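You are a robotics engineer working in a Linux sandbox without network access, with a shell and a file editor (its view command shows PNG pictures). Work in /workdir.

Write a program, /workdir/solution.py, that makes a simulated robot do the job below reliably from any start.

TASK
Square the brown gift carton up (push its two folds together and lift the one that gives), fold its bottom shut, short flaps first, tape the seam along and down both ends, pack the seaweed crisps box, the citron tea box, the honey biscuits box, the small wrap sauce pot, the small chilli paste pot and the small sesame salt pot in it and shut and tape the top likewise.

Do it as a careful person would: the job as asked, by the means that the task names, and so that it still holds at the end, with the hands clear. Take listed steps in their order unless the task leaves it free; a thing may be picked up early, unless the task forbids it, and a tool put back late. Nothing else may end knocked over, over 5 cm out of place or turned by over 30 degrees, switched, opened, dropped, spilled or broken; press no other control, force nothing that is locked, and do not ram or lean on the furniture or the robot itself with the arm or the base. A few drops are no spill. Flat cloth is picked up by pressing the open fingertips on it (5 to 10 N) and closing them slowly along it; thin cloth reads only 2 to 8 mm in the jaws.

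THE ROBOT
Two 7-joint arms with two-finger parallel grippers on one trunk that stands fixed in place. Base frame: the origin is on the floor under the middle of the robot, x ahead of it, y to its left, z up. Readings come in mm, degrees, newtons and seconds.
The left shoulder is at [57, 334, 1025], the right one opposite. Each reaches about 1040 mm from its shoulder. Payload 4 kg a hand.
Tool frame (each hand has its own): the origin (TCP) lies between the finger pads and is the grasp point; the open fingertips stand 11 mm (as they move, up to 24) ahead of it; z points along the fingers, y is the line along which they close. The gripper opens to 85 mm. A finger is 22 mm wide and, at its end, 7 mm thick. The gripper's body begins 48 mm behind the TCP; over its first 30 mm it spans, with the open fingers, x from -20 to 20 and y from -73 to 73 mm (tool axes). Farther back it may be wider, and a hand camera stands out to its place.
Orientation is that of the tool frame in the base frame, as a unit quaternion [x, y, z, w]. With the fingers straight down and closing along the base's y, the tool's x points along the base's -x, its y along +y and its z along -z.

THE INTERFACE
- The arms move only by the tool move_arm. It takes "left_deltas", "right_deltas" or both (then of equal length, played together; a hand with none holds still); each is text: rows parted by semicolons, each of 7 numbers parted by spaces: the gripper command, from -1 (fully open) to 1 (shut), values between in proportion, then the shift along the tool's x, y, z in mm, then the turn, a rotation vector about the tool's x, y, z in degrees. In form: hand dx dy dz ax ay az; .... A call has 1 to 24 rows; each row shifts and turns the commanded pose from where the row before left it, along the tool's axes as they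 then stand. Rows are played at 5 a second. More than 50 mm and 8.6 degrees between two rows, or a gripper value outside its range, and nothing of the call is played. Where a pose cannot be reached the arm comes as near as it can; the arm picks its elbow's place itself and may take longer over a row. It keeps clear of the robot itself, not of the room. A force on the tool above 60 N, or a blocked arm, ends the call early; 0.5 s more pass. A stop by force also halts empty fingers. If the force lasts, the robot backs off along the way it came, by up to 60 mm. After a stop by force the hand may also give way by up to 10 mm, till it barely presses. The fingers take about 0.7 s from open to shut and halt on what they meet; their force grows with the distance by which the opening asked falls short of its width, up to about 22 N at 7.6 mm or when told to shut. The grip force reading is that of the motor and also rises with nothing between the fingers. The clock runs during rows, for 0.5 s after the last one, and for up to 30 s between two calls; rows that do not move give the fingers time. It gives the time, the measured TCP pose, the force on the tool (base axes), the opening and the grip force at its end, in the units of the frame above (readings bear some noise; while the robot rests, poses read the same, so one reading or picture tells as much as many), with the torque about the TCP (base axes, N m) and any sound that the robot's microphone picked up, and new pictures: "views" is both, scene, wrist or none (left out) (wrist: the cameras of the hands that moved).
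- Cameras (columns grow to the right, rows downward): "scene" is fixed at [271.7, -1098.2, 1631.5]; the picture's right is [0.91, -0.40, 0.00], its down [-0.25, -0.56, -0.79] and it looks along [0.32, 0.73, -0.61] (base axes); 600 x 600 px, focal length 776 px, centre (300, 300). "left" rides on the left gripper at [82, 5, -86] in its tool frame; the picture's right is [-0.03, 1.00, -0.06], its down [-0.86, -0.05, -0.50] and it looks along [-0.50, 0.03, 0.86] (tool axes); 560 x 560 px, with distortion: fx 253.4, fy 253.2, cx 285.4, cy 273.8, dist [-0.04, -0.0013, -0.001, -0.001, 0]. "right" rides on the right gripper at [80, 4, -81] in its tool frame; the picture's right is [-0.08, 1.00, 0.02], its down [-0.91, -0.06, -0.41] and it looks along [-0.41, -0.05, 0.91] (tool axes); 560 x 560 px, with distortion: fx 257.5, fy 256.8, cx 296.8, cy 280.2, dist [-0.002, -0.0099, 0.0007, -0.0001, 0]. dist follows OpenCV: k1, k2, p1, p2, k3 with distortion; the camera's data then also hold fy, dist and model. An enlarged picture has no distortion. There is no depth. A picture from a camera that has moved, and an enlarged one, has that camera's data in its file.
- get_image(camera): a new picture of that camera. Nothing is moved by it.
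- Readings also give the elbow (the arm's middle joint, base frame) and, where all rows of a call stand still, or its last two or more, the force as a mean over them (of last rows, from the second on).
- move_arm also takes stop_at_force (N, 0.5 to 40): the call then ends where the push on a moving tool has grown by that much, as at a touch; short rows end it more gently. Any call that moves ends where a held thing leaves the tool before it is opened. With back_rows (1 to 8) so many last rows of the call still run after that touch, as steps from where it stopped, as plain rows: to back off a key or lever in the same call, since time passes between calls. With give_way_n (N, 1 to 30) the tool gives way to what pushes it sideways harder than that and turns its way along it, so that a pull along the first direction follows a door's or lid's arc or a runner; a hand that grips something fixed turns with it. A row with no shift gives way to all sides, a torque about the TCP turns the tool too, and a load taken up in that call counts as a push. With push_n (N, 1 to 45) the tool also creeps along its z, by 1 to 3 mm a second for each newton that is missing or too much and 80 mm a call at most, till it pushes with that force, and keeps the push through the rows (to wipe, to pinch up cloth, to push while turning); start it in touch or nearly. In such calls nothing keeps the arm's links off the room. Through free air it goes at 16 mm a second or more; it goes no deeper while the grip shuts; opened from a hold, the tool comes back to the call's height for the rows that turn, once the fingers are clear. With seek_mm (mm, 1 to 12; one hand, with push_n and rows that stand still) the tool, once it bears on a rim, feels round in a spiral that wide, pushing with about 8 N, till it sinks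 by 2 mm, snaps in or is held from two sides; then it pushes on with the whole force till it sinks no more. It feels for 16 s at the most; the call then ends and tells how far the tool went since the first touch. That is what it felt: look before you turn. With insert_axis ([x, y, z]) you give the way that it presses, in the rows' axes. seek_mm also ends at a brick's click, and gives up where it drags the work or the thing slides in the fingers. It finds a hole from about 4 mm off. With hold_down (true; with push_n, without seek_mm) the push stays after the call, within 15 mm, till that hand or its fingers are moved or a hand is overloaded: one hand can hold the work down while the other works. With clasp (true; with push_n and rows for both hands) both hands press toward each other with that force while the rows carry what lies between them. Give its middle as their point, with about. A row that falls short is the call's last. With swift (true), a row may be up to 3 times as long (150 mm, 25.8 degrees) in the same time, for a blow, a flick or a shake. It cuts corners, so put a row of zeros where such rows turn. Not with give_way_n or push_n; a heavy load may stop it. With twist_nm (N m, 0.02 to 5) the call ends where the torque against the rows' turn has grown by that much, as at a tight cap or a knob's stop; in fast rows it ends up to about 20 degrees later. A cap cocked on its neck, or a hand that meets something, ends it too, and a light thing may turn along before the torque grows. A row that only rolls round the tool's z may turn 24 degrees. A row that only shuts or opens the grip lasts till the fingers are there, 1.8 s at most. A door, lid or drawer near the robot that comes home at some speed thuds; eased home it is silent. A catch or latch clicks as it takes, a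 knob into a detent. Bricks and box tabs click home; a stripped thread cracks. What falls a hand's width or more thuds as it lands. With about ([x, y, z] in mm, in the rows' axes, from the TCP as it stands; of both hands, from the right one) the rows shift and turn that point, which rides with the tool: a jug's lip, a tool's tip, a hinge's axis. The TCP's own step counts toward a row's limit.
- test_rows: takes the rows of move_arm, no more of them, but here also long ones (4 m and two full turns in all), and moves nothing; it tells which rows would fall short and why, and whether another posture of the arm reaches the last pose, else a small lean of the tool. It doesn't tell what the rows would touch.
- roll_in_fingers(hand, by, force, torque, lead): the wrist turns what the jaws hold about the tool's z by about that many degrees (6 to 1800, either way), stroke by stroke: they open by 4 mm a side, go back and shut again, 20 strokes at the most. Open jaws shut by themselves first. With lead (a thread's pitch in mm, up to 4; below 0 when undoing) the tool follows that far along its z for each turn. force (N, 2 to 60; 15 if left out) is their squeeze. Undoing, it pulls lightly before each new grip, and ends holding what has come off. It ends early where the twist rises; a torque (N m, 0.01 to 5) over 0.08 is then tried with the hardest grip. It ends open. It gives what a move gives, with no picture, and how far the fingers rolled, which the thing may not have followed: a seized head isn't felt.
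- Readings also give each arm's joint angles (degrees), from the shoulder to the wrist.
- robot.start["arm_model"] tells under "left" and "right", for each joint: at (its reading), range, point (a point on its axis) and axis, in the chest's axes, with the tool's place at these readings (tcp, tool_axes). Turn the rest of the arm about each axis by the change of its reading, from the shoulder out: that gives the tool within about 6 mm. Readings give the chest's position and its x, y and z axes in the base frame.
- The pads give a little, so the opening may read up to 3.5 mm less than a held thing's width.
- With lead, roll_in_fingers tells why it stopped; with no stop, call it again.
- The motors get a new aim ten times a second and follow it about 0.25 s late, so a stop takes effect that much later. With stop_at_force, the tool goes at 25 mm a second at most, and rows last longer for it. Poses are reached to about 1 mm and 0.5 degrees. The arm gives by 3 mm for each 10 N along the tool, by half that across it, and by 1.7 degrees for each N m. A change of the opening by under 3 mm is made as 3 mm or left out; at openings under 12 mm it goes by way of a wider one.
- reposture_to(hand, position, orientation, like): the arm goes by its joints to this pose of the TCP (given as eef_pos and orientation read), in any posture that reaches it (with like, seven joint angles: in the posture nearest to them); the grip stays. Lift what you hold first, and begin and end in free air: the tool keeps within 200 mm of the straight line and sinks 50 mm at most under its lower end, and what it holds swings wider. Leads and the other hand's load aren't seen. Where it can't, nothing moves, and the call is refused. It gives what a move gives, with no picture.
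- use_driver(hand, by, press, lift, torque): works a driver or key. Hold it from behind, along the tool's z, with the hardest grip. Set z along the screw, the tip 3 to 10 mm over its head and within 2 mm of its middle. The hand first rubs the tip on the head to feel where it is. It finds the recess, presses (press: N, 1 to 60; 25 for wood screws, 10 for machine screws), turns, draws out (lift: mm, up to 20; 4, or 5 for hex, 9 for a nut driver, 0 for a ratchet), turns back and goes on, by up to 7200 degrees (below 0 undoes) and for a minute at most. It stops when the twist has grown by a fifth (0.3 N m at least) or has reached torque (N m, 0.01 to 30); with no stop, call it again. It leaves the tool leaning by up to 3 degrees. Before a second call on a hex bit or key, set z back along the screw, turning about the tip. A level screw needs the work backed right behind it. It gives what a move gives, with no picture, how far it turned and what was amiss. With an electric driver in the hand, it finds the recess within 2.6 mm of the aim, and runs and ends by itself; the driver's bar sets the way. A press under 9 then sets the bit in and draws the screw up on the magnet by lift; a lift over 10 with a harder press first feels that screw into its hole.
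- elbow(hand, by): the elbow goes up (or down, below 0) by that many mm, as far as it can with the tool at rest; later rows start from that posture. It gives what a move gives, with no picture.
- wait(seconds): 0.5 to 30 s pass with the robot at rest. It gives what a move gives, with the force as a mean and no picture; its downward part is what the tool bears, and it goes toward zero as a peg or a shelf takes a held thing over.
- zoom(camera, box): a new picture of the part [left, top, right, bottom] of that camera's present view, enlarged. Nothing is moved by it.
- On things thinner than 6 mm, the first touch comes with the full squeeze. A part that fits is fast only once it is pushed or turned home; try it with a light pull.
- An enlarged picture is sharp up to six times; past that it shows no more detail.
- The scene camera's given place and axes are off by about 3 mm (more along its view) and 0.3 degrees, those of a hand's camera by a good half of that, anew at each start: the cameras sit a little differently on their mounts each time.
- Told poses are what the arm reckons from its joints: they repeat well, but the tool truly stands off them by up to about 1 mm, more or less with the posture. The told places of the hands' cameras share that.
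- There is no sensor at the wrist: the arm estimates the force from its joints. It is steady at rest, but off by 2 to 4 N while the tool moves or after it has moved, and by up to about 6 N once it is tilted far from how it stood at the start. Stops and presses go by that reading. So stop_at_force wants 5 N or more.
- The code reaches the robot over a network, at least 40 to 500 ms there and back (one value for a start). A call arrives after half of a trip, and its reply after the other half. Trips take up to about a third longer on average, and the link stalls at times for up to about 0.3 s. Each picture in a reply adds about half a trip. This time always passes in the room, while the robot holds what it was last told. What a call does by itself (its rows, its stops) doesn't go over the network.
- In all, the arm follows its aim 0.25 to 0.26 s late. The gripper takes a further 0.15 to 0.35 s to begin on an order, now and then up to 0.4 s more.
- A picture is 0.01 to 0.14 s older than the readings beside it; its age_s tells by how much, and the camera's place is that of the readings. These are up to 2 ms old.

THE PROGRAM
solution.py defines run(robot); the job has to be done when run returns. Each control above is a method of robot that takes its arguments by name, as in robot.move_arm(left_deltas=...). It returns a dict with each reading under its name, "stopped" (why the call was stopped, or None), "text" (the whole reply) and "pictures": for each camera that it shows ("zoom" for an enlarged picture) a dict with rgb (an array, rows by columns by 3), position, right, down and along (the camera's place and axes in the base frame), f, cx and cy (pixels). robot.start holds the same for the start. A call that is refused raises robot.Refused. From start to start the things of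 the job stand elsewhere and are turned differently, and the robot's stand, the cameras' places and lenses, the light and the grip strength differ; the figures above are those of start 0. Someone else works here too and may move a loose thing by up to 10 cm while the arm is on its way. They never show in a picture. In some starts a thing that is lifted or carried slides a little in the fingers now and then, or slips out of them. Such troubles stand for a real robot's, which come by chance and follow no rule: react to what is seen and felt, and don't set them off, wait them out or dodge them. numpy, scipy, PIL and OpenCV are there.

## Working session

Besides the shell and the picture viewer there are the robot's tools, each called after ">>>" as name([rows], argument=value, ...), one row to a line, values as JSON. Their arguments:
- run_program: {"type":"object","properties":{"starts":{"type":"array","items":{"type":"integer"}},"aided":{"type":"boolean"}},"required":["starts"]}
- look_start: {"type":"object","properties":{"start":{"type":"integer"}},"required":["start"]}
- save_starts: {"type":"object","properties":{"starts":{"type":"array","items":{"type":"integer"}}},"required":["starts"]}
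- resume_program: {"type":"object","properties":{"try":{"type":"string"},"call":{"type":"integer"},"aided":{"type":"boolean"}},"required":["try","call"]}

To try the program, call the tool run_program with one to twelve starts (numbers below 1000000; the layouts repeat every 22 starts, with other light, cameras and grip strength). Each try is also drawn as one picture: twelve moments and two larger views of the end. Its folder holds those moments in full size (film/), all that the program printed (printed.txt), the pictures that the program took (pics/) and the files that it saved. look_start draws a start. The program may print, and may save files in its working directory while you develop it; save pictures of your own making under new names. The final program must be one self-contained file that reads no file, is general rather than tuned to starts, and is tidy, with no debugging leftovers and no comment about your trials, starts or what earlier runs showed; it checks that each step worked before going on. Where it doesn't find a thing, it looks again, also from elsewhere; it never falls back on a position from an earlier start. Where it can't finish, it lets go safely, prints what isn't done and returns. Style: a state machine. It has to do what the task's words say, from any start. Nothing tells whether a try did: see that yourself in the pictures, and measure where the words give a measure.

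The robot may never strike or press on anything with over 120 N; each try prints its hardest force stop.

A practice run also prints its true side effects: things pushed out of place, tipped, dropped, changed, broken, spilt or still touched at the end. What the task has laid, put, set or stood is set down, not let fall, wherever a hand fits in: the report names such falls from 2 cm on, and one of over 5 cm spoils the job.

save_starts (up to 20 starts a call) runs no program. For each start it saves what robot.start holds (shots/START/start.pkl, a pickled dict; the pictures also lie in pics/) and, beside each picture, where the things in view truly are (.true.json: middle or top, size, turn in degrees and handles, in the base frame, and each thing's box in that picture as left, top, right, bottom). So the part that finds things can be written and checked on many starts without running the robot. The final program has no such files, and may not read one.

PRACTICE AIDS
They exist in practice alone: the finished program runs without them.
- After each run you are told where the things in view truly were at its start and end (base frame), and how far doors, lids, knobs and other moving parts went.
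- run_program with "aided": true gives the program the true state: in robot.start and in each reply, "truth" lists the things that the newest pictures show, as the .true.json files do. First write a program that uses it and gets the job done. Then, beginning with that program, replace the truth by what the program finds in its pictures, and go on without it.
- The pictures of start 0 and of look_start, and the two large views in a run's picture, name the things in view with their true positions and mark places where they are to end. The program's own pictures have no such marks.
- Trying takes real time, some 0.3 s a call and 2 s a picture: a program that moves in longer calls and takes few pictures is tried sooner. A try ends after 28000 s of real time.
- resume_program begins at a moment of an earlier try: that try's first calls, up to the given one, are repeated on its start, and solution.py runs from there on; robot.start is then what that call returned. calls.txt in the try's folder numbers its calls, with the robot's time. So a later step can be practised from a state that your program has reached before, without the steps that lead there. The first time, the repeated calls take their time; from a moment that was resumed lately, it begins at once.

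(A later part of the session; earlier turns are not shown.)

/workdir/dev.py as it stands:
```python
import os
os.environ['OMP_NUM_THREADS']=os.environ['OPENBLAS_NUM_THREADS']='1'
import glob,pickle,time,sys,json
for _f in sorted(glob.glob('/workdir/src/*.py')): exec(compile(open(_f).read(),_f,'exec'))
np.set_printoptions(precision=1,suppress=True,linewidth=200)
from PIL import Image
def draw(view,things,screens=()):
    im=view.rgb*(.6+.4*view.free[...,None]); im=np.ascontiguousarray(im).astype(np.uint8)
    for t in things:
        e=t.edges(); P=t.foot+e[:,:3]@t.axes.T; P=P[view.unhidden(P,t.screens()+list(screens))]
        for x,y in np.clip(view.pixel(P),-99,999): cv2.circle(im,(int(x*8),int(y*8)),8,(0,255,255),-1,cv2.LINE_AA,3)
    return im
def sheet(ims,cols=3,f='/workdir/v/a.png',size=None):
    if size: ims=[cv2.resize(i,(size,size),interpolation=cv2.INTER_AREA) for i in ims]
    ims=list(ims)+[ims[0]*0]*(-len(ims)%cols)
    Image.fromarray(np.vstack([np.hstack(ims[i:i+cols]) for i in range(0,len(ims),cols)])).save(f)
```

```bash
cd /workdir && cat solution.py && cat build.py && wc -l src/*.py && cat bs.sh dl.sh lg.sh
```

```text
import sys; sys.path.insert(0,'/workdir')
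from harness import *
def run(robot):
    steps_of(robot,troubles=10)
import glob,re
s='\n'.join(open(f).read().rstrip('\n')+'\n\n' for f in sorted(glob.glob('/workdir/src/*.py')))
s=re.sub(r' *Gun\.note = .*\n','',s).rstrip('\n')+'\n'
compile(s,'solution.py','exec'); open('/workdir/solution.py','w').write(s); print(len(s.split('\n')),'lines')
   140 src/a_base.py
   393 src/b_robot.py
   178 src/c_sight.py
   356 src/d_things.py
   201 src/e_bench.py
   768 src/f_job.py
  2036 total
#!/bin/bash
# only the failures of a run
for d in /workdir/runs/${1}*; do echo -n "== $(basename $d) "; awk '/^[0-9]+ /{s=$1":"tolower($2); t=$3" "$4; if($2~/BRING|DRAW|PRESS|FETCH/) printf "%s ",s} /^FAILED/{printf "\n  %s\n",substr($0,1,200)} / grip /{printf "(%s) ",$NF} /heard/&&!/rip|snap/{printf "[%s] ",$0} END{print s,t}' $d/log.txt; done
for d in runs/$1_*; do echo "== $d"; sed -n '/^DROPPED/,$p' $d/log.txt | grep -v "confirm\|locate\| grip \|packed\|rip\|REFUSED\|'dropped'\|^[0-9]* [!A-Z_]* t=" | sed 's/ None$//; s/Trouble//' | cut -c1-170; tail -1 $d/log.txt; done
#!/bin/bash
# lg.sh [run number] [from call] [to call]
d=$(ls -d /workdir/runs/${1:-}* | tail -1)
if [ -z "$2" ]; then echo $d; [ -z "$1" ] && [ "$(cat /tmp/seen)" = "$d" ] && exit; echo $d > /tmp/seen; cut -c1-260 $d/log.txt; else awk -v a=$2 -v b=${3:-9999} '$1>=a && $1<=b' $d/moves.txt | grep -v ' zoom ' | sed -E 's/ +/ /g; s/\[ /[/g; s/ \]/]/g' | { [ -z "$Q" ] && sed -E 's/ q\[[^]]*\]//g' || cat; } | cut -c1-${W:-210}; fi
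```

View /workdir/runs/075_start96/film.png

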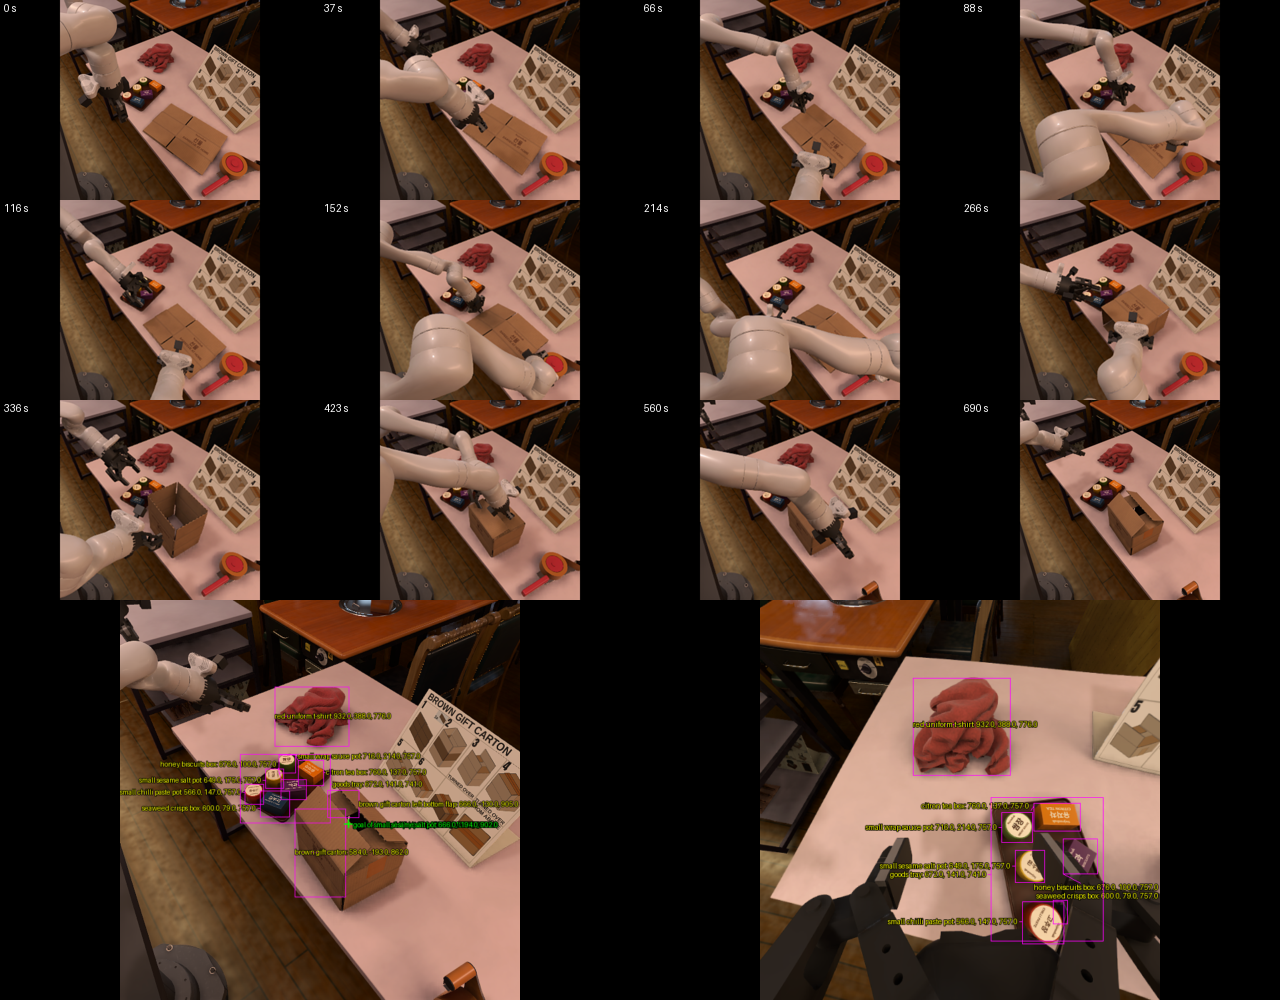

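```bash
cd /workdir && cat src/e_bench.py
```

```text
# ---------------------------------------------------------------- the bench

def places_round(thing, reach, step, yaws):
    """Rows of (x, y, z, yaw) round a thing."""
    span = steps(-reach, reach, step)
    return np.array(list(product(thing.foot[0] + span, thing.foot[1] + span, thing.foot[2:], yaws)))


def at_places(balls, places):
    return carried(np.array(balls, float), places[:, :3], Rotation.from_rotvec(np.radians(places[:, 3:]) * UP).as_matrix())


def moved(thing, foot, yaw):
    thing = deepcopy(thing)
    thing.foot, thing.yaw = np.array(foot, float), yaw
    return thing


class Bench:
    """What stands on the table, and the ways of looking at it and reaching for it."""

    def __init__(self, robot):
        self.rig = Rig(robot)
        self.table = self.sign = self.tray = self.gun = self.carton = None
        self.guesses, self.goods, self.packed, self.held = [], [], 0, {}
        self.doubted = np.zeros(3)

    def things(self):
        things = [self.table, self.sign, self.tray, self.gun, self.carton] + self.goods
        return [thing for thing in things if thing and thing not in self.held.values()]

    def solids(self, *but):
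        """All that a hand has to keep off; with the carton go its contents and the guesses at how it now stands."""
        more = [] if self.carton in but else [self.carton.slot(i) for i in range(self.packed)] + self.guesses
        return [solid for thing in self.things() + more if thing not in but for solid in thing.solids()]

    def inward(self, points):
        """How far the points lie inside the table's front edge."""
        return (points[..., :3] - self.table.foot) @ self.table.axes[:, 0]

    def strain(self, hand, wrists, places):
        """How far the worst of these places of the wrist lies outside an easy reach."""
        wrists = at_places(np.column_stack([wrists, np.zeros(len(wrists))]), places)[..., :3]
        distance = norm(wrists - self.rig.arm[hand].shoulder)
        return np.abs(distance - np.clip(distance, 330, 680)).max(1)

    def homeward(self, hand, point, swing=0):
        return heading(yaw_of(self.rig.arm[hand].shoulder - point) + swing)

    def plan(self, hand, way, ranges, solids, **options):
        choice, merit = self.rig.best(hand, way, ranges, solids, **options)
        if merit < WORST_MERIT:
            raise Trouble('the %s hand has no room or reach for its work' % hand)
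        return choice

    def reach(self, hand, poses, width=None, alone=True, others=None, then=None):
        """Bring the hand to the first of the poses; alone, the other hand makes way for it."""
        rig, other = self.rig, OTHER[hand]
        if alone and gap_to_balls(rig.swept(hand, poses), rig.balls(other)) < 70:
            self.park(other)
        if width is not None:
            rig.jaws(**{hand: width})
        rig.approach(hand, poses, self.solids(), others, then)

    def expect(self, hand, pose, complaint):
        if norm(self.rig.pose(hand)[0] - pose[0]) > 9:
            raise Trouble(complaint)

    def park(self, hand):
        rest = self.rig.arm[hand].shoulder + (380, -190 * SIDE[hand], 60), leaning(-X, 15)
        self.rig.approach(hand, [rest, rest], self.solids())

    def withdraw(self, hand):
        """Draw the hand back from whatever it is near, the clearest way that the arm can go."""
        rig = self.rig
        position, axes = pose = rig.aim[hand] = rig.pose(hand)
        ways = unit([-axes[:, 2], UP - axes[:, 2], UP])
        balls = carried(rig.hand(hand), position + ways[:, None] * np.array([[0], [15], [40], [80], [130]]), axes)
        gaps = np.minimum(gap_to_solids(balls, self.solids()), gap_to_balls(balls, rig.balls(OTHER[hand])))
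        if gaps[0, 0] < 25:
            ease = [rig.arm[hand].follow([pose, shifted(pose, 130 * way)], rig.posture(hand))[1][0] for way in ways]
            merit = np.minimum(gaps, 20).sum(1) + 0.5 * np.clip(ease, -20, 20)
            with suppress(Trouble):
                rig.shift(hand, 130 * ways[merit.argmax()], step=12)

    def gaze(self, hand, point, radius, swing=0, slants=(35, 25, 45, 12), alone=True):
        """Go and take a picture of what lies round the point."""
        def way(slant, more):
            toward = self.homeward(hand, point, swing + more)
            axes = leaning(toward, slant + 14)
            return [(point + 380 * (UP * cosd(slant) + toward * sind(slant)) - axes @ EYE, axes)] * 2

        others = None if alone else self.rig.balls(OTHER[hand])
        choice = self.plan(hand, way, (slants, (0, 20, -20, 40, -40)), self.solids(), width=85, wanted=35, others=others)
        self.reach(hand, way(*choice), 85, alone)
        return self.rig.view(hand, point, radius)

    def screens(self, thing):
        """Solids that may hide the thing."""
        return self.carton.screens() if isinstance(thing, (Box, Pot, Gun)) else []

    def locate(self, guesses, hands=HANDS):
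        """Look for a thing that may have been moved; of several guesses at it, gives the one that fits best."""
        views, first = [], guesses[0]
        for attempt, (reach, swing) in enumerate(((110, 15), (160, 45), (220, -25))):
            for hand, side in zip(hands[::-1], (1, -1)):
                views.append(self.gaze(hand, first.middle(), first.RADIUS + reach - 50, side * swing, alone=len(hands) > 1))
            found = deepcopy(guesses)
            for thing in found:
                thing.seek(views, reach, min(thing.SWING * (attempt + 1), 180), screens=self.screens(thing))
                thing.refine(views)
            thing = max(found, key=lambda thing: thing.score + 0.03 * (thing is found[0]))
            if thing.score > thing.SURE:
                return thing
        raise Trouble('the %s is not to be found' % first.NAME)

    def confirm(self, thing, *hands, rise=False, correct=True):
        """A last look from close by, to see that the thing has not been moved and to correct its place.

        A poor view raises a doubt only once; it is overruled if the thing is then found in the same place.
        """
        views = [self.rig.view(hand, thing.middle(), thing.RADIUS) for hand in hands]
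        seen = deepcopy(thing)
        seen.seek(views, thing.RADIUS / 2, min(thing.SWING, 12), rise, self.screens(thing))
        shift, spin = seen.foot - thing.foot, (seen.yaw - thing.yaw) * bool(thing.SWING)
        plain = correct and seen.score > 0.27
        if seen.score < 0.6 * thing.SURE or norm(shift) > (12 if plain else 20) or abs(spin) > 8:
            if plain or norm(thing.foot - self.doubted) > 5:
                self.doubted = thing.foot
                raise Trouble('the %s is not where it was' % thing.NAME)
        trust = np.clip(25 * norm(shift) / thing.RADIUS, 0.4, 1) * plain
        thing.foot, thing.yaw, self.doubted = thing.foot + trust * shift, thing.yaw + trust * spin, np.zeros(3)

    def find_carton(self):
        if isinstance(self.carton, Carton):
            self.carton.let_go()
        self.carton, self.guesses = self.locate(self.guesses + [self.carton]), []
        return self.carton

    def find_fallen_gun(self, centres):
        """Look round each of the centres from three sides, and then more closely at what has been found."""
        floor, sides = self.table.foot[2], ((-45, (35, 45, 25)), (0, (8, 18, 28, 55)), (45, (35, 45, 25)))
        for x, y, _ in centres:
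            gun = FallenGun((x, y, floor), 0)
            with suppress(Trouble):
                for reach, order in ((320, sides), (180, sides[::-1])):
                    gun.search([self.gaze('right', gun.middle(), reach, *side) for side in order], reach, floor, self.rig.random)
                if gun.score > gun.SURE:
                    return gun
        raise Trouble('the tape gun is not to be found')

    def find_goods(self, views, kind, count, centre, reach, taken=()):
        """The best matches for goods of one kind, on the tray or beside it."""
        probe, found = kind(centre, 0), []
        places = places_round(probe, reach, 5, np.unique(steps(-kind.SWING, kind.SWING, 10)))
        places[:, 2] = self.floor(places)
        scores = probe.rate(views, places, probe.BLUR)
        for _ in range(count + 5):
            for other in list(taken) + found:
                scores[norm(places[:, :2] - other.foot[:2]) < (40 if other.score > other.SURE else 12)] = -9
            place = places[scores.argmax()]
            found.append(kind(place[:3], place[3]))
            found[-1].settle(views, screens=self.screens(probe))
        return sorted((good for good in found if good.score > good.SURE), key=lambda good: -good.score)[:count]

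    def find_all_goods(self, spots):
        """Look for the goods that are still to be packed: on the tray, round the given spots, then farther afield."""
        wanted = {Pot: max(3 - self.packed, 0), Box: min(6 - self.packed, 3)}
        around = [self.tray.foot + 150 * heading(yaw) for yaw in (-90, 0, 90)]
        self.goods = []
        for i, centre in enumerate([self.tray.foot, *spots, *around, self.tray.foot]):
            hand = 'left' if centre[1] > -200 else 'right'
            views = [self.gaze(hand, centre + 40 * UP, 190, 25 * (i % 3 - 1) * (i > 0), (20, 35, 50, 5))]
            for kind, count in wanted.items():
                missing = count - sum(isinstance(good, kind) for good in self.goods)
                self.goods += self.find_goods(views, kind, missing, centre, 130, self.goods) if missing else []
            if len(self.goods) == sum(wanted.values()):
                return
        raise Trouble('not all goods are to be found')

    def floor(self, points):
        """The height at which a thing stands at each point."""
        on_tray = (np.abs((points[..., :3] - self.tray.foot) @ self.tray.axes)[..., :2] < (90, 125)).all(-1)
        return self.table.foot[2] + 4 * on_tray

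    def take(self, hand, thing, width):
        """Grip the thing as firmly as it will bear; it then counts as part of the hand."""
        rig = self.rig
        if not (rig.nip(hand, width) if isinstance(thing, Box) else rig.squeeze(hand, width, 7 if isinstance(thing, Pot) else width)):
            rig.jaws(**{hand: min(85, max(width, rig.width(hand)) + 12)})
            raise Trouble('the %s is not properly between the fingers' % thing.NAME)
        position, axes = rig.aim[hand]
        self.held[hand] = thing
        rig.load[hand] = carried(thing.balls(), axes.T @ (thing.foot - position), axes.T @ thing.axes)

    def release(self, hand, width):
        self.rig.jaws(**{hand: width})
        self.rig.load[hand] = NO_BALLS
        self.held.pop(hand, None)
```

```bash
cd /workdir && sed -n 1,175p src/d_things.py
```

```text
# ---------------------------------------------------------------- the things

CARD, FLAP = 3.5, 81
SHORT_FLAPS, LONG_FLAPS = ('left', 'right'), ('near', 'far')


class Table(Thing):
    """The table: its foot point lies on the front edge of its top, and x points inward."""
    NAME, BLUR = 'table', 4
    ends = ()

    def shape(self):
        """Beyond either end of the work, other furniture may rise above the top."""
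        return [block((400, 0, -40), (800, 2400, 80))] + [block((200, y + 400 * np.sign(y), 0), (1600, 800, 440)) for y in self.ends]

    def screens(self):
        return []

    def edges(self):
        return line((0, -400, 0), (0, 550, 0), spacing=6)


class Tray(Thing):
    NAME, RADIUS, BLUR = 'tray', 170, 8

    def shape(self):
        return [block((0, 0, 2), (180, 250, 4))] + [block((87 * s, 0, 6), (6, 250, 12)) for s in (-1, 1)] + \
               [block((0, 122 * s, 6), (180, 6, 12)) for s in (-1, 1)]

    def screens(self):
        return []

    def edges(self):
        return np.vstack([line((90 * s, -110, 12), (90 * s, 110, 12)) for s in (-1, 1)] +
                         [line((-75, 125 * s, 12), (75, 125 * s, 12)) for s in (-1, 1)])


class Sign(Thing):
    """The instruction board behind the work: x runs along its lower edge, y away from its reader."""
    NAME, BLUR, SLOPE = 'instruction board', 8, turn(X, -26)

    def shape(self):
        return [block(self.SLOPE @ (0, 40, 150), (425, 80, 300), self.SLOPE)]

    def screens(self):
        return []

    def edges(self):
        rules = [line((x, 0, 0), (x, 0, 0) + self.SLOPE @ (0, 0, 120)) for x in (-209, -103, 0, 103, 209)]
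        return np.vstack(rules + [line((-210, 0, 1), (210, 0, 1), spacing=6)])


class Gun(Thing):
    """The tape gun on its side: x runs from its handle to its nose."""
    NAME, RADIUS, BLUR = 'tape gun', 170, 7
    ROLLER, ROLLER_RADIUS = np.array([141.5, -50.5, 32.0]), 12

    def shape(self):
        roll = [block((36, 10, 29), (105, 44, 58), turn(UP, yaw)) for yaw in (0, 45, 90, 135)]
        return roll + [block((-88, -16.5, 29), (130, 22, 34)), block((112, -32, 29), (84, 62, 58)),
                       block((-20, -17, 2), (56, 50, 4))]

    def middle(self):
        return self.at(0, 0, 40)

    @staticmethod
    def grip(tilt):
        """The pose of a hand on the handle, in the gun's own frame; its camera looks along the handle.

        The fingertips rest on the base plate and against the roll, or the gun's weight would turn it in a weak grip.
        """
        axes = leaning(-X, tilt, 180)
        ahead, _, below = np.abs(axes) @ (11, 0, fingertip(22))
        return np.array([-16 - ahead, -16.5, 4 + below]), axes

    @staticmethod
    def seen_grip(view, pose, grip):
        """The grip as the hand's camera shows it: the gun's weight turns it in the fingers, and it may slide."""
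        sides = np.vstack([line(*[(x - 170, y, 38.5) for x in np.geomspace(30, 135, 21)]) for y in (-27.5, -5.5)])
        ends = [line((x, y, z), (x, y + 11, z), spacing=1) for x, y, z in ((-153, -22, 22), (-23, -22, 44), (-38, 10, 0))]
        edges = np.vstack([sides, *ends, circle((36, 10, 5), 52.5, 2)[50:75]])
        points = edges[:, :3] - grip[0]
        inward = -np.sign(points) * Y * (np.arange(len(edges)) < len(sides))[:, None]
        red = np.clip(2 * np.log((view.rgb[..., 0] + 5) / (view.rgb[..., 1] + 5)), 0.6, 1.8)
        slips = np.array(list(product(steps(-4, 14, 3), (1,), steps(-6, 2, 2), (0,), steps(-14, 14, 1), (-1, 0, 1))))
        nudges = np.array(list(product(*[{0, -size, size} for size in (1, 0.7, 1, 0, 0.6, 0.4)])))
        to_base = grip[1] @ pose[1].T
        for blur in np.geomspace(1.2, 0.25, 7):
            spins = Rotation.from_rotvec(np.radians(slips[:, 3:])).as_matrix().transpose(0, 2, 1)
            inside, rim, outside = (pose[0] + ((points + s * blur * inward) @ spins + slips[:, None, :3]) @ to_base for s in (1, 0, -1))
            scores = view.read(red, inside) - view.read(red, outside) + view.match(rim, edges[:, 3:] @ spins @ to_base, blur)
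            scores = scores.mean(1) - 0.006 * norm(slips)
            slip, spin = slips[scores.argmax()], spins[scores.argmax()]
            slips = np.vstack(slips[np.argsort(-scores)[:int(25 * blur)], None] + blur * nudges)
        Gun.note = slip, scores.max(), rim[scores.argmax()]
        if scores.max() < 0.35 or abs(slip[4]) > 12:
            raise Trouble('the tape gun has turned too far in the fingers')
        return grip[0] - spin @ slip[:3], spin @ grip[1]

    def way_down(self, grip, cant, short=False):
        """The way to that pose, or to just behind it; for more reach, the hand may cant sideways a little."""
        pose = self.at(*grip[0] + short * np.array([-6, 0, 4])), self.axes @ turn(X, cant) @ grip[1]
        return [shifted(pose, (110 if short else 70) * UP), pose]

    def balls(self):
        """They leave room for the nose to droop."""
        rim = [(*((36, 10, z) + 38 * heading(a)), 15) for a in range(0, 360, 30) for z in (15, 43)]
        nose = [(x, y, z, 12) for x, y in (self.ROLLER[:2], (120, -30), (98, -30)) for z in (-35, -12, 12, 46)]
        return np.array(rim + nose + [(x, -16.5, 29, 17) for x in (-140, -115, -90, -65)])

    def screens(self):
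        return []

    def edges(self):
        handle = line((-151, -27, 43), (-25, -27, 43), (-25, -6, 43), (-151, -6, 43), (-151, -27, 43), spacing=5)
        return np.vstack([handle, circle((36, 10, 55), 52.5), circle((36, 10, 55), 37), circle((141.5, -50.5, 57), 12, 4)])


class FallenGun(Gun):
    """The gun in whatever way it has come to rest."""
    HANDLE, SURE = block((-88, -16.5, 29), (126, 21, 30)), 0.22
    axes = np.eye(3)

    def hold(self, side, tilt, roll):
        """The pose of a hand that comes at the handle from any side."""
        return backed((self.at(-66, -16.5, 29), self.axes @ turn(X, side) @ leaning(-X, tilt, roll)), 10)

    def edges(self):
        rims = [circle((x, y, z), radius, 9) for x, y, radius in ((36, 10, 52.5), (141.5, -50.5, 12)) for z in (5, 55)]
        plate = line((139, -56, 0), (100, -45, 0), (-38, -33, 0), (-38, 25, 0), (68, 25, 0), (146, -46, 0), spacing=11)
        return np.vstack([outline(self.HANDLE, 18), *rims, circle((36, 10, 55), 37, 9), plate])

    def rate_poses(self, views, edges, floor, centres, rotations, blur):
        """For each pose of the handle, how well its red outline and the gun's edges show in the views."""
        spins, total = rotations.transpose(0, 2, 1), 0
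        points, directions = centres[:, None] + (edges[:, :3] - self.HANDLE.centre) @ spins, edges[:, 3:] @ spins
        rim = np.array([(x, y, 0, y) for x in steps(-0.9, 0.9, 0.3) for y in (-1, 1)] + [(x, 0, x, 0) for x in (-1, -1, -1, 1)])
        for view in views:
            ray = unit(centres[:, None] - view.eye)
            side = np.cross(spins[:, :1], ray)
            ways = np.hstack([spins[:, :1], unit(side)])
            half = (np.abs(ways @ rotations) @ self.HANDLE.half)[:, None]
            inside, outside = (centres[:, None] + (rim[:, :2] * half + s * (1.5 * blur + 2) * rim[:, 2:] * (2, 1)) @ ways for s in (-1, 1))
            total += 0.2 * ((view.read(view.red, inside) - view.read(view.red, outside)) * norm(side)).mean(1)
            total += (view.match(points, directions, blur) * norm(np.cross(directions, ray))).mean(1)
        return total / len(views) - 0.003 * np.maximum(floor - blur - points[..., 2].min(1), 0)

    def search(self, views, reach, floor, random):
        """Climb from many poses that put the handle on something red, and drop the poorer ones along the way."""
        edges, spots = self.edges(), self.middle() + random.uniform(-reach, reach, (300, 1000, 3))
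        spots[..., 2] = floor + random.uniform(10, 330, spots.shape[:2])
        redness = sum(view.read(view.red, spots) for view in views)
        centres = np.repeat(spots.reshape(-1, 3)[np.argsort(-redness, None)[:200]], 50, 0)
        rotations = Rotation.from_quat(random.normal(size=(len(centres), 4))).as_matrix()
        for blur, count in zip(np.geomspace(7, 0.8, 7), (400, 300, 150, 60, 30, 20, 10)):
            scores = self.rate_poses(views, edges, floor, centres, rotations, blur)
            keep = np.argsort(-scores)[:count]
            centres, rotations, scores = centres[keep], rotations[keep], scores[keep]
            for attempt in range(80):
                change = blur * random.laplace(size=(count, 6)) * random.integers(0, 2, (count, 6))
                spins = Rotation.from_rotvec(change[:, 3:] * (0.03 if attempt % 4 else 0.6, 0.01, 0.01)).as_matrix()
                tried = centres + 0.5 * (rotations @ change[:, :3, None])[..., 0], rotations @ spins
                rated = self.rate_poses(views, edges, floor, *tried, blur)
                better = rated > scores
                centres[better], rotations[better], scores[better] = tried[0][better], tried[1][better], rated[better]
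        self.axes, self.score = rotations[scores.argmax()], scores.max()
        self.foot, self.yaw = centres[scores.argmax()] - self.axes @ self.HANDLE.centre, yaw_of(self.axes[:, 0])


class Box(Thing):
    """One of the three boxes. A grip is a width and the yaws toward which the hand may lean with it."""
    NAME, RADIUS, SWING, BLUR, SURE, HEIGHT = 'box', 70, 90, 3, 0.3, 36
    GRIPS = ((46, (0, 180)), (72, (90, 270)))

    def shape(self):
```

```bash
cd /workdir && cat os.py && ./py os.py 1 runs/075_start96/o_204_search.jpg runs/075_start96/o_219_search.jpg && grep -h " search " runs/*/log.txt | awk '{print $3, ($NF=="None"?"none":"seen"), $0}' | sort -n | cut -c1-150 | awk '{print}' | tail -120
```

```text
from dev import *
ims=[]
for f in sys.argv[2:]:
    im=np.array(Image.open(f).convert('RGB')); n=im.shape[1]//im.shape[0]; ims+=np.split(im[:,:n*im.shape[0]],n,1)
c=int(sys.argv[1]); sheet(ims,c,size=min(500,1400//c))
0.12 none    245 search 0.12 [885.5 296.6 765.4] [141.3 -5.7 31.5] None
0.12 none    301 search 0.12 [966.4 -358.9 791.9] [-96.1 -9.1 58.] None
0.12 none    317 search 0.12 [548.6 -51.6 950.] [-100.5 45.6 -101.9] None
0.12 none    417 search 0.12 [722.4 139.7 774.1] [-76.5 -3.1 130.6] None
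0.13 none    147 search 0.13 [545.9 -464.3 846.8] [96. 18.2 90.2] None
0.13 none    155 search 0.13 [591.6 -380.2 890.8] [-99.6 41.1 -115.] None
0.13 none    177 search 0.13 [544.2 -464.7 828.4] [96.8 8.7 -90.5] None
0.13 none    207 search 0.13 [543.4 -464.9 829.3] [96.5 9.2 -91.2] None
0.13 none    229 search 0.13 [783.9 -77.5 910.] [-87.3 34.4 -85.5] None
0.13 none    238 search 0.13 [544.9 -470.1 865.4] [96.9 22.8 -90.] None
0.13 none    246 search 0.13 [589.2 -375.3 892.4] [-97.3 39.8 -113.5] None
0.13 none    256 search 0.13 [493.9 -181.8 912.9] [93.3 44.4 -99.1] None
0.13 none    268 search 0.13 [544.5 -464.9 829.3] [96.9 8.9 -90.2] None
0.13 none    273 search 0.13 [967.3 -341.3 789.1] [-106. -15.2 60.8] None
0.13 none    276 search 0.13 [587.8 -366.3 887.9] [-96.8 37.1 -112.6] None
0.13 none    411 search 0.13 [845.5 -622.1 1005.6] [-147.1 39. -61.5] None
0.13 seen    197 search 0.13 [664.7 -716.4 761.9] [12.9 -4.9 36.5] ([[635.0, -735.0, 738.0]], 87.0, 90)
0.13 seen    287 search 0.13 [979. -335. 779.8] [-100.1 -14.3 57.8] ([[834.0, -161.0, 763.0]], -108.0, 90)
0.14 none    165 search 0.14 [548.8 28.7 903.8] [-92.3 22.9 -90.1] None
0.14 none    226 search 0.14 [541.9 18.9 904.3] [-88.3 48.8 -86.5] None
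0.14 seen    281 search 0.14 [963.2 -371. 769.7] [104.3 -3.5 69.9] ([[834.0, -161.0, 763.0]], -108.0, 90)
0.14 seen    294 search 0.14 [963.5 -371.9 784.9] [104.7 -0.1 74.9] ([[834.0, -161.0, 763.0]], -108.0, 90)
0.15 none    195 search 0.15 [505.9 -199.4 853.4] [97.9 20.5 -91.6] None
0.15 none    252 search 0.15 [902. 313.8 758.3] [140.4 -6.4 54.9] None
0.15 none    286 search 0.15 [506. -201.7 851.1] [98.1 19.9 -88.3] None
0.17 seen    212 search 0.17 [668.9 -721.7 755.] [8.7 -7. 63.9] ([[635.0, -735.0, 738.0]], 87.0, 90)
0.17 seen    462 search 0.17 [610. -421. 768.2] [104.1 -18.8 -90.9] ([[614.0, -421.0, 765.0]], 105.0, 90)
0.19 seen    204 search 0.19 [637.7 -729.3 759.8] [86.2 -14.5 87.8] ([[635.0, -735.0, 738.0]], 87.0, 90)
0.19 seen    219 search 0.19 [638.1 -729.6 759.7] [86.4 -17.4 88.9] ([[635.0, -735.0, 738.0]], 87.0, 90)
0.20 none    478 search 0.20 [612.5 -421.1 767.5] [104.7 -18.1 -89.] None
0.23 seen    293 search 0.23 [700.6 -753.3 775.3] [103.4 -21. -89.9] ([[701.0, -755.0, 775.0]], 104.0, 90)
0.24 seen    270 search 0.24 [770.1 -671.5 756.7] [95.8 -24.9 -90.1] ([[772.0, -671.0, 757.0]], 96.0, 90)
0.25 seen    277 search 0.25 [768.6 -672.7 763.3] [94.7 -21.5 -89.9] ([[772.0, -671.0, 757.0]], 96.0, 90)
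0.26 none    453 search 0.26 [788.4 -86.6 758.4] [-42.5 -2.8 178.3] None
0.26 seen    168 search 0.26 [582.8 -832.9 763.2] [84.3 -21.2 -89.2] ([[581.0, -834.0, 763.0]], 85.0, 90)
0.27 seen    275 search 0.27 [733.2 -358.6 905.3] [78.1 48.6 -89.8] ([[733.0, -358.0, 905.0]], 78.0, 90)
0.27 seen    300 search 0.27 [700.6 -753.2 775.4] [104.1 -21.4 -87.3] ([[701.0, -755.0, 775.0]], 104.0, 90)
0.28 seen    177 search 0.28 [582.1 -835.2 765.1] [84.6 -21. -90.3] ([[581.0, -834.0, 763.0]], 85.0, 90)
0.28 seen    237 search 0.28 [493.1 -776.5 768.8] [72.3 -19.1 -90.6] ([[495.0, -779.0, 765.0]], 73.0, 90)
0.29 seen    344 search 0.29 [753.3 -580.1 780.4] [59.3 -20.7 -90.1] ([[753.0, -577.0, 778.0]], 59.0, 90)
0.31 none    232 search 0.31 [686.6 -689.4 780.9] [86.8 -20.8 -90.2] None
0.31 seen    263 search 0.31 [491.3 -776.4 762.9] [72.2 -20.7 -89.6] ([[492.0, -779.0, 765.0]], 72.0, 90)
0.31 seen    270 search 0.31 [490.8 -776.5 763.3] [71.9 -19.9 -89.4] ([[492.0, -779.0, 765.0]], 72.0, 90)
0.32 seen    243 search 0.32 [492.9 -777.5 764.] [72.5 -20. -90.] ([[495.0, -779.0, 765.0]], 73.0, 90)
0.32 seen    291 search 0.32 [489.5 -776.1 764.] [71.5 -20.1 -89.7] ([[491.0, -778.0, 765.0]], 72.0, 90)
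0.32 seen    297 search 0.32 [488.8 -775.7 763.9] [71.1 -19.8 -89.6] ([[491.0, -778.0, 765.0]], 72.0, 90)
0.33 none    182 search 0.33 [755.4 -378.8 765.5] [-92.9 -19.3 -90.1] None
0.33 none    210 search 0.33 [756.1 -380.4 761.5] [-93.2 -21. -89.9] None
0.33 none    237 search 0.33 [754.7 -379.9 764.2] [-92.7 -20. -89.9] None
0.33 none    263 search 0.33 [755.2 -380.4 762.] [-93. -21.2 -90.2] None
0.33 none    289 search 0.33 [753.7 -378.4 763.] [-92.3 -20.6 -90.2] None
0.33 seen    230 search 0.33 [753.8 -378.7 766.1] [-91.6 -18.4 -91.5] ([[756.0, -379.0, 763.0]], -93.0, 90)
0.34 none    283 search 0.34 [734.2 -358.4 905.1] [78.2 48.8 -90.2] None
0.34 seen    177 search 0.34 [688. -492.3 769.6] [77.9 -19.4 -89.7] ([[687.0, -492.0, 769.0]], 78.0, 90)
0.34 seen    224 search 0.34 [687.5 -689.5 778.9] [86.8 -20.7 -90.] ([[687.0, -687.0, 778.0]], 87.0, 90)
0.35 none    460 search 0.35 [794.5 -82.4 756.5] [-43.2 -3.1 -177.5] None
0.35 none    478 search 0.35 [794. -82.3 756.1] [-43.3 -3.1 -178.1] None
0.35 none    490 search 0.35 [794.5 -82.4 755.9] [-43.3 -3.5 -178.4] None
0.35 seen    184 search 0.35 [688.1 -492.4 770.4] [77.9 -19. -89.8] ([[687.0, -492.0, 769.0]], 78.0, 90)
0.35 seen    203 search 0.35 [755.4 -379.4 763.] [-92.8 -20.8 -90.6] ([[756.0, -379.0, 763.0]], -93.0, 90)
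0.35 seen    282 search 0.35 [753.2 -378.4 763.7] [-92.1 -20.6 -90.1] ([[754.0, -379.0, 763.0]], -92.0, 90)
0.36 seen    256 search 0.36 [754.8 -379.4 762.7] [-92.6 -20.9 -90.5] ([[755.0, -379.0, 763.0]], -93.0, 90)
0.37 none    351 search 0.37 [754.4 -580.8 778.] [59.6 -20.7 -89.8] None
0.37 seen    484 search 0.37 [793.6 -83.7 759.4] [-43.2 -3.3 179.5] ([[795.0, -82.0, 756.0]], -43.0, 176)
0.38 seen    472 search 0.38 [794.4 -83.8 757.6] [-43.3 -3.7 179.2] ([[795.0, -82.0, 756.0]], -43.0, 176)
0.40 seen    176 search 0.40 [755.5 -379.5 761.7] [-92.9 -21. -90.7] ([[757.0, -379.0, 763.0]], -93.0, 90)
0.41 none    162 search 0.41 [708.5 -559.3 761.1] [174.9 0.9 -1.1] None
0.42 none    187 search 0.42 [893.1 -531.8 761.4] [128.2 0.6 -1.7] None
0.43 none    192 search 0.43 [729.5 -750.7 769.5] [66.3 1.6 -1.4] None
0.44 seen    273 search 0.44 [517.8 -680.3 761.7] [-35.5 -0.7 0.2] ([[517.0, -682.0, 762.0]], -36.0, 0)
0.45 none    245 search 0.45 [511.8 -711.4 761.9] [-19.6 -0.4 0.2] None
0.45 seen    152 search 0.45 [708.7 -559.6 761.3] [174.9 1.1 -1.2] ([[710.0, -561.0, 762.0]], 175.0, 0)
0.45 seen    199 search 0.45 [518. -681.2 762.6] [-35.5 -0.3 -0.2] ([[517.0, -683.0, 762.0]], -35.0, 0)
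0.45 seen    207 search 0.45 [518.5 -680.9 762.6] [-35.6 -0.1 0.4] ([[517.0, -683.0, 762.0]], -35.0, 0)
0.45 seen    281 search 0.45 [518.5 -680.2 761.3] [-35.6 -0.6 0.6] ([[517.0, -682.0, 762.0]], -36.0, 0)
0.45 seen    330 search 0.45 [473.7 -673.6 758.7] [-53. -0. -0.9] ([[475.0, -675.0, 762.0]], -53.0, 0)
0.45 seen    391 search 0.45 [692.7 -581.1 765.] [38.3 0.5 -2.] ([[694.0, -582.0, 764.0]], 38.0, 0)
0.45 seen    421 search 0.45 [721.6 -590.1 764.3] [36.2 0.1 -2.] ([[722.0, -590.0, 764.0]], 36.0, 0)
0.46 seen    157 search 0.46 [632.4 -794.4 780.9] [48.3 0.2 -0.2] ([[634.0, -792.0, 775.0]], 48.0, 0)
0.46 seen    200 search 0.46 [732.6 -751.5 767.2] [67.3 1. -0.3] ([[734.0, -751.0, 764.0]], 67.0, 0)
0.46 seen    253 search 0.46 [511.7 -711.8 764.2] [-19.3 0.3 0.6] ([[512.0, -712.0, 762.0]], -20.0, 0)
0.46 seen    361 search 0.46 [520.1 -686.6 759.3] [-35.4 0.1 -0.5] ([[522.0, -689.0, 762.0]], -36.0, 0)
0.47 none    195 search 0.47 [893.5 -532.3 763.8] [128.3 1.4 -1.5] None
0.47 none    398 search 0.47 [693.3 -581.9 766.1] [38.5 0.7 -1.2] None
0.47 seen    185 search 0.47 [516.3 -683.1 759.5] [-35.5 -0.1 0.3] ([[520.0, -686.0, 762.0]], -36.0, 0)
0.47 seen    193 search 0.47 [516.7 -683.1 758.6] [-35.3 -0.3 0.] ([[520.0, -686.0, 762.0]], -36.0, 0)
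0.47 seen    353 search 0.47 [518.8 -686.7 758.9] [-35.6 -0.5 0.6] ([[522.0, -689.0, 762.0]], -36.0, 0)
0.48 none    428 search 0.48 [720.4 -590.2 767.9] [36.1 1.1 -1.3] None
0.48 none    493 search 0.48 [519.6 -587.7 760.8] [-37.5 -0.1 0.1] None
0.48 none    552 search 0.48 [518.5 -587.3 760.7] [-37.4 -0.3 0.1] None
0.48 none    570 search 0.48 [578.1 -649.1 776.4] [-19.4 -0.3 0.9] None
0.48 none    610 search 0.48 [516.6 -586.8 760.2] [-37.2 -0.4 0.4] None
0.48 seen    320 search 0.48 [472.9 -672.3 760.7] [-52.9 0.1 -0.7] ([[475.0, -675.0, 762.0]], -53.0, 0)
0.48 seen    325 search 0.48 [553.9 -613.6 774.9] [-29. 0.5 -1.1] ([[555.0, -615.0, 772.0]], -29.0, 0)
0.48 seen    563 search 0.48 [578.7 -649.1 775.8] [-19.7 -0.4 0.4] ([[582.0, -648.0, 778.0]], -20.0, 0)
0.49 none    668 search 0.49 [514.7 -586. 760.6] [-37.3 -0.3 -0.1] None
0.49 seen    333 search 0.49 [553.6 -614. 774.3] [-28.7 0.4 -0.3] ([[555.0, -615.0, 772.0]], -29.0, 0)
0.50 none    228 search 0.50 [656.6 -515.5 766.3] [-2.6 0.6 -0.2] None
0.51 none    183 search 0.51 [632.6 -596.3 778.] [6.6 -0.2 0.3] None
0.51 none    230 search 0.51 [651.6 -497.5 757.9] [-31.6 -0.7 0.7] None
0.51 none    260 search 0.51 [636.5 -597.3 777.6] [6.2 -0.3 0.4] None
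0.51 none    380 search 0.51 [621.5 -596.1 778.5] [5.1 -0.1 0.5] None
0.51 none    457 search 0.51 [661.7 -517.3 765.3] [0.4 0.5 -0.] None
0.51 seen    149 search 0.51 [632. -794.4 781.] [48.3 0.8 -2.4] ([[634.0, -792.0, 775.0]], 48.0, 0)
0.51 seen    221 search 0.51 [656.6 -515.2 765.7] [-2.6 0.4 0.4] ([[658.0, -516.0, 764.0]], -3.0, 0)
0.51 seen    300 search 0.51 [663.4 -516.8 764.2] [0.4 0.1 -0.6] ([[664.0, -517.0, 764.0]], 0.0, 0)
0.51 seen    487 search 0.51 [519.6 -588.2 761.6] [-37.5 0. -0.1] ([[519.0, -591.0, 763.0]], -38.0, 0)
0.51 seen    604 search 0.51 [516.1 -587.3 762.3] [-37.1 0. 0.1] ([[515.0, -590.0, 763.0]], -37.0, 0)
0.51 seen    662 search 0.51 [514.4 -586.4 762.] [-37.2 0.1 0.] ([[513.0, -589.0, 763.0]], -38.0, 0)
0.52 none    211 search 0.52 [615. -395.7 766.2] [14.4 -0.4 -1.1] None
0.52 none    307 search 0.52 [662.1 -516.9 767.] [0.3 0.8 -0.3] None
0.52 seen    223 search 0.52 [651.9 -497.1 757.7] [-31.9 -1. 0.6] ([[653.0, -496.0, 760.0]], -32.0, 0)
0.52 seen    450 search 0.52 [661.8 -517.1 765.] [0.3 0.2 -1.] ([[663.0, -518.0, 764.0]], 0.0, 0)
0.53 none    311 search 0.53 [616.2 -395.8 766.6] [14.8 -0.3 -0.5] None
0.53 seen    204 search 0.53 [614.6 -395.8 767.] [14.3 -0.2 -0.8] ([[615.0, -395.0, 766.0]], 14.0, 0)
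0.53 seen    304 search 0.53 [615.4 -395.9 766.7] [14.7 -0.4 -0.7] ([[616.0, -395.0, 766.0]], 14.0, 0)
0.53 seen    546 search 0.53 [517.6 -587.6 763.] [-37.5 -0.3 -0.5] ([[517.0, -591.0, 763.0]], -38.0, 0)
0.54 seen    176 search 0.54 [632.3 -596.3 777.4] [6.5 -0.3 -0.7] ([[634.0, -594.0, 775.0]], 6.0, 0)
0.54 seen    372 search 0.54 [621.2 -596. 777.7] [5.1 -0.4 0.1] ([[623.0, -594.0, 775.0]], 5.0, 0)
0.55 seen    253 search 0.55 [635.8 -597.6 776.6] [6.3 -0.8 -0.5] ([[638.0, -595.0, 775.0]], 6.0, 0)
```

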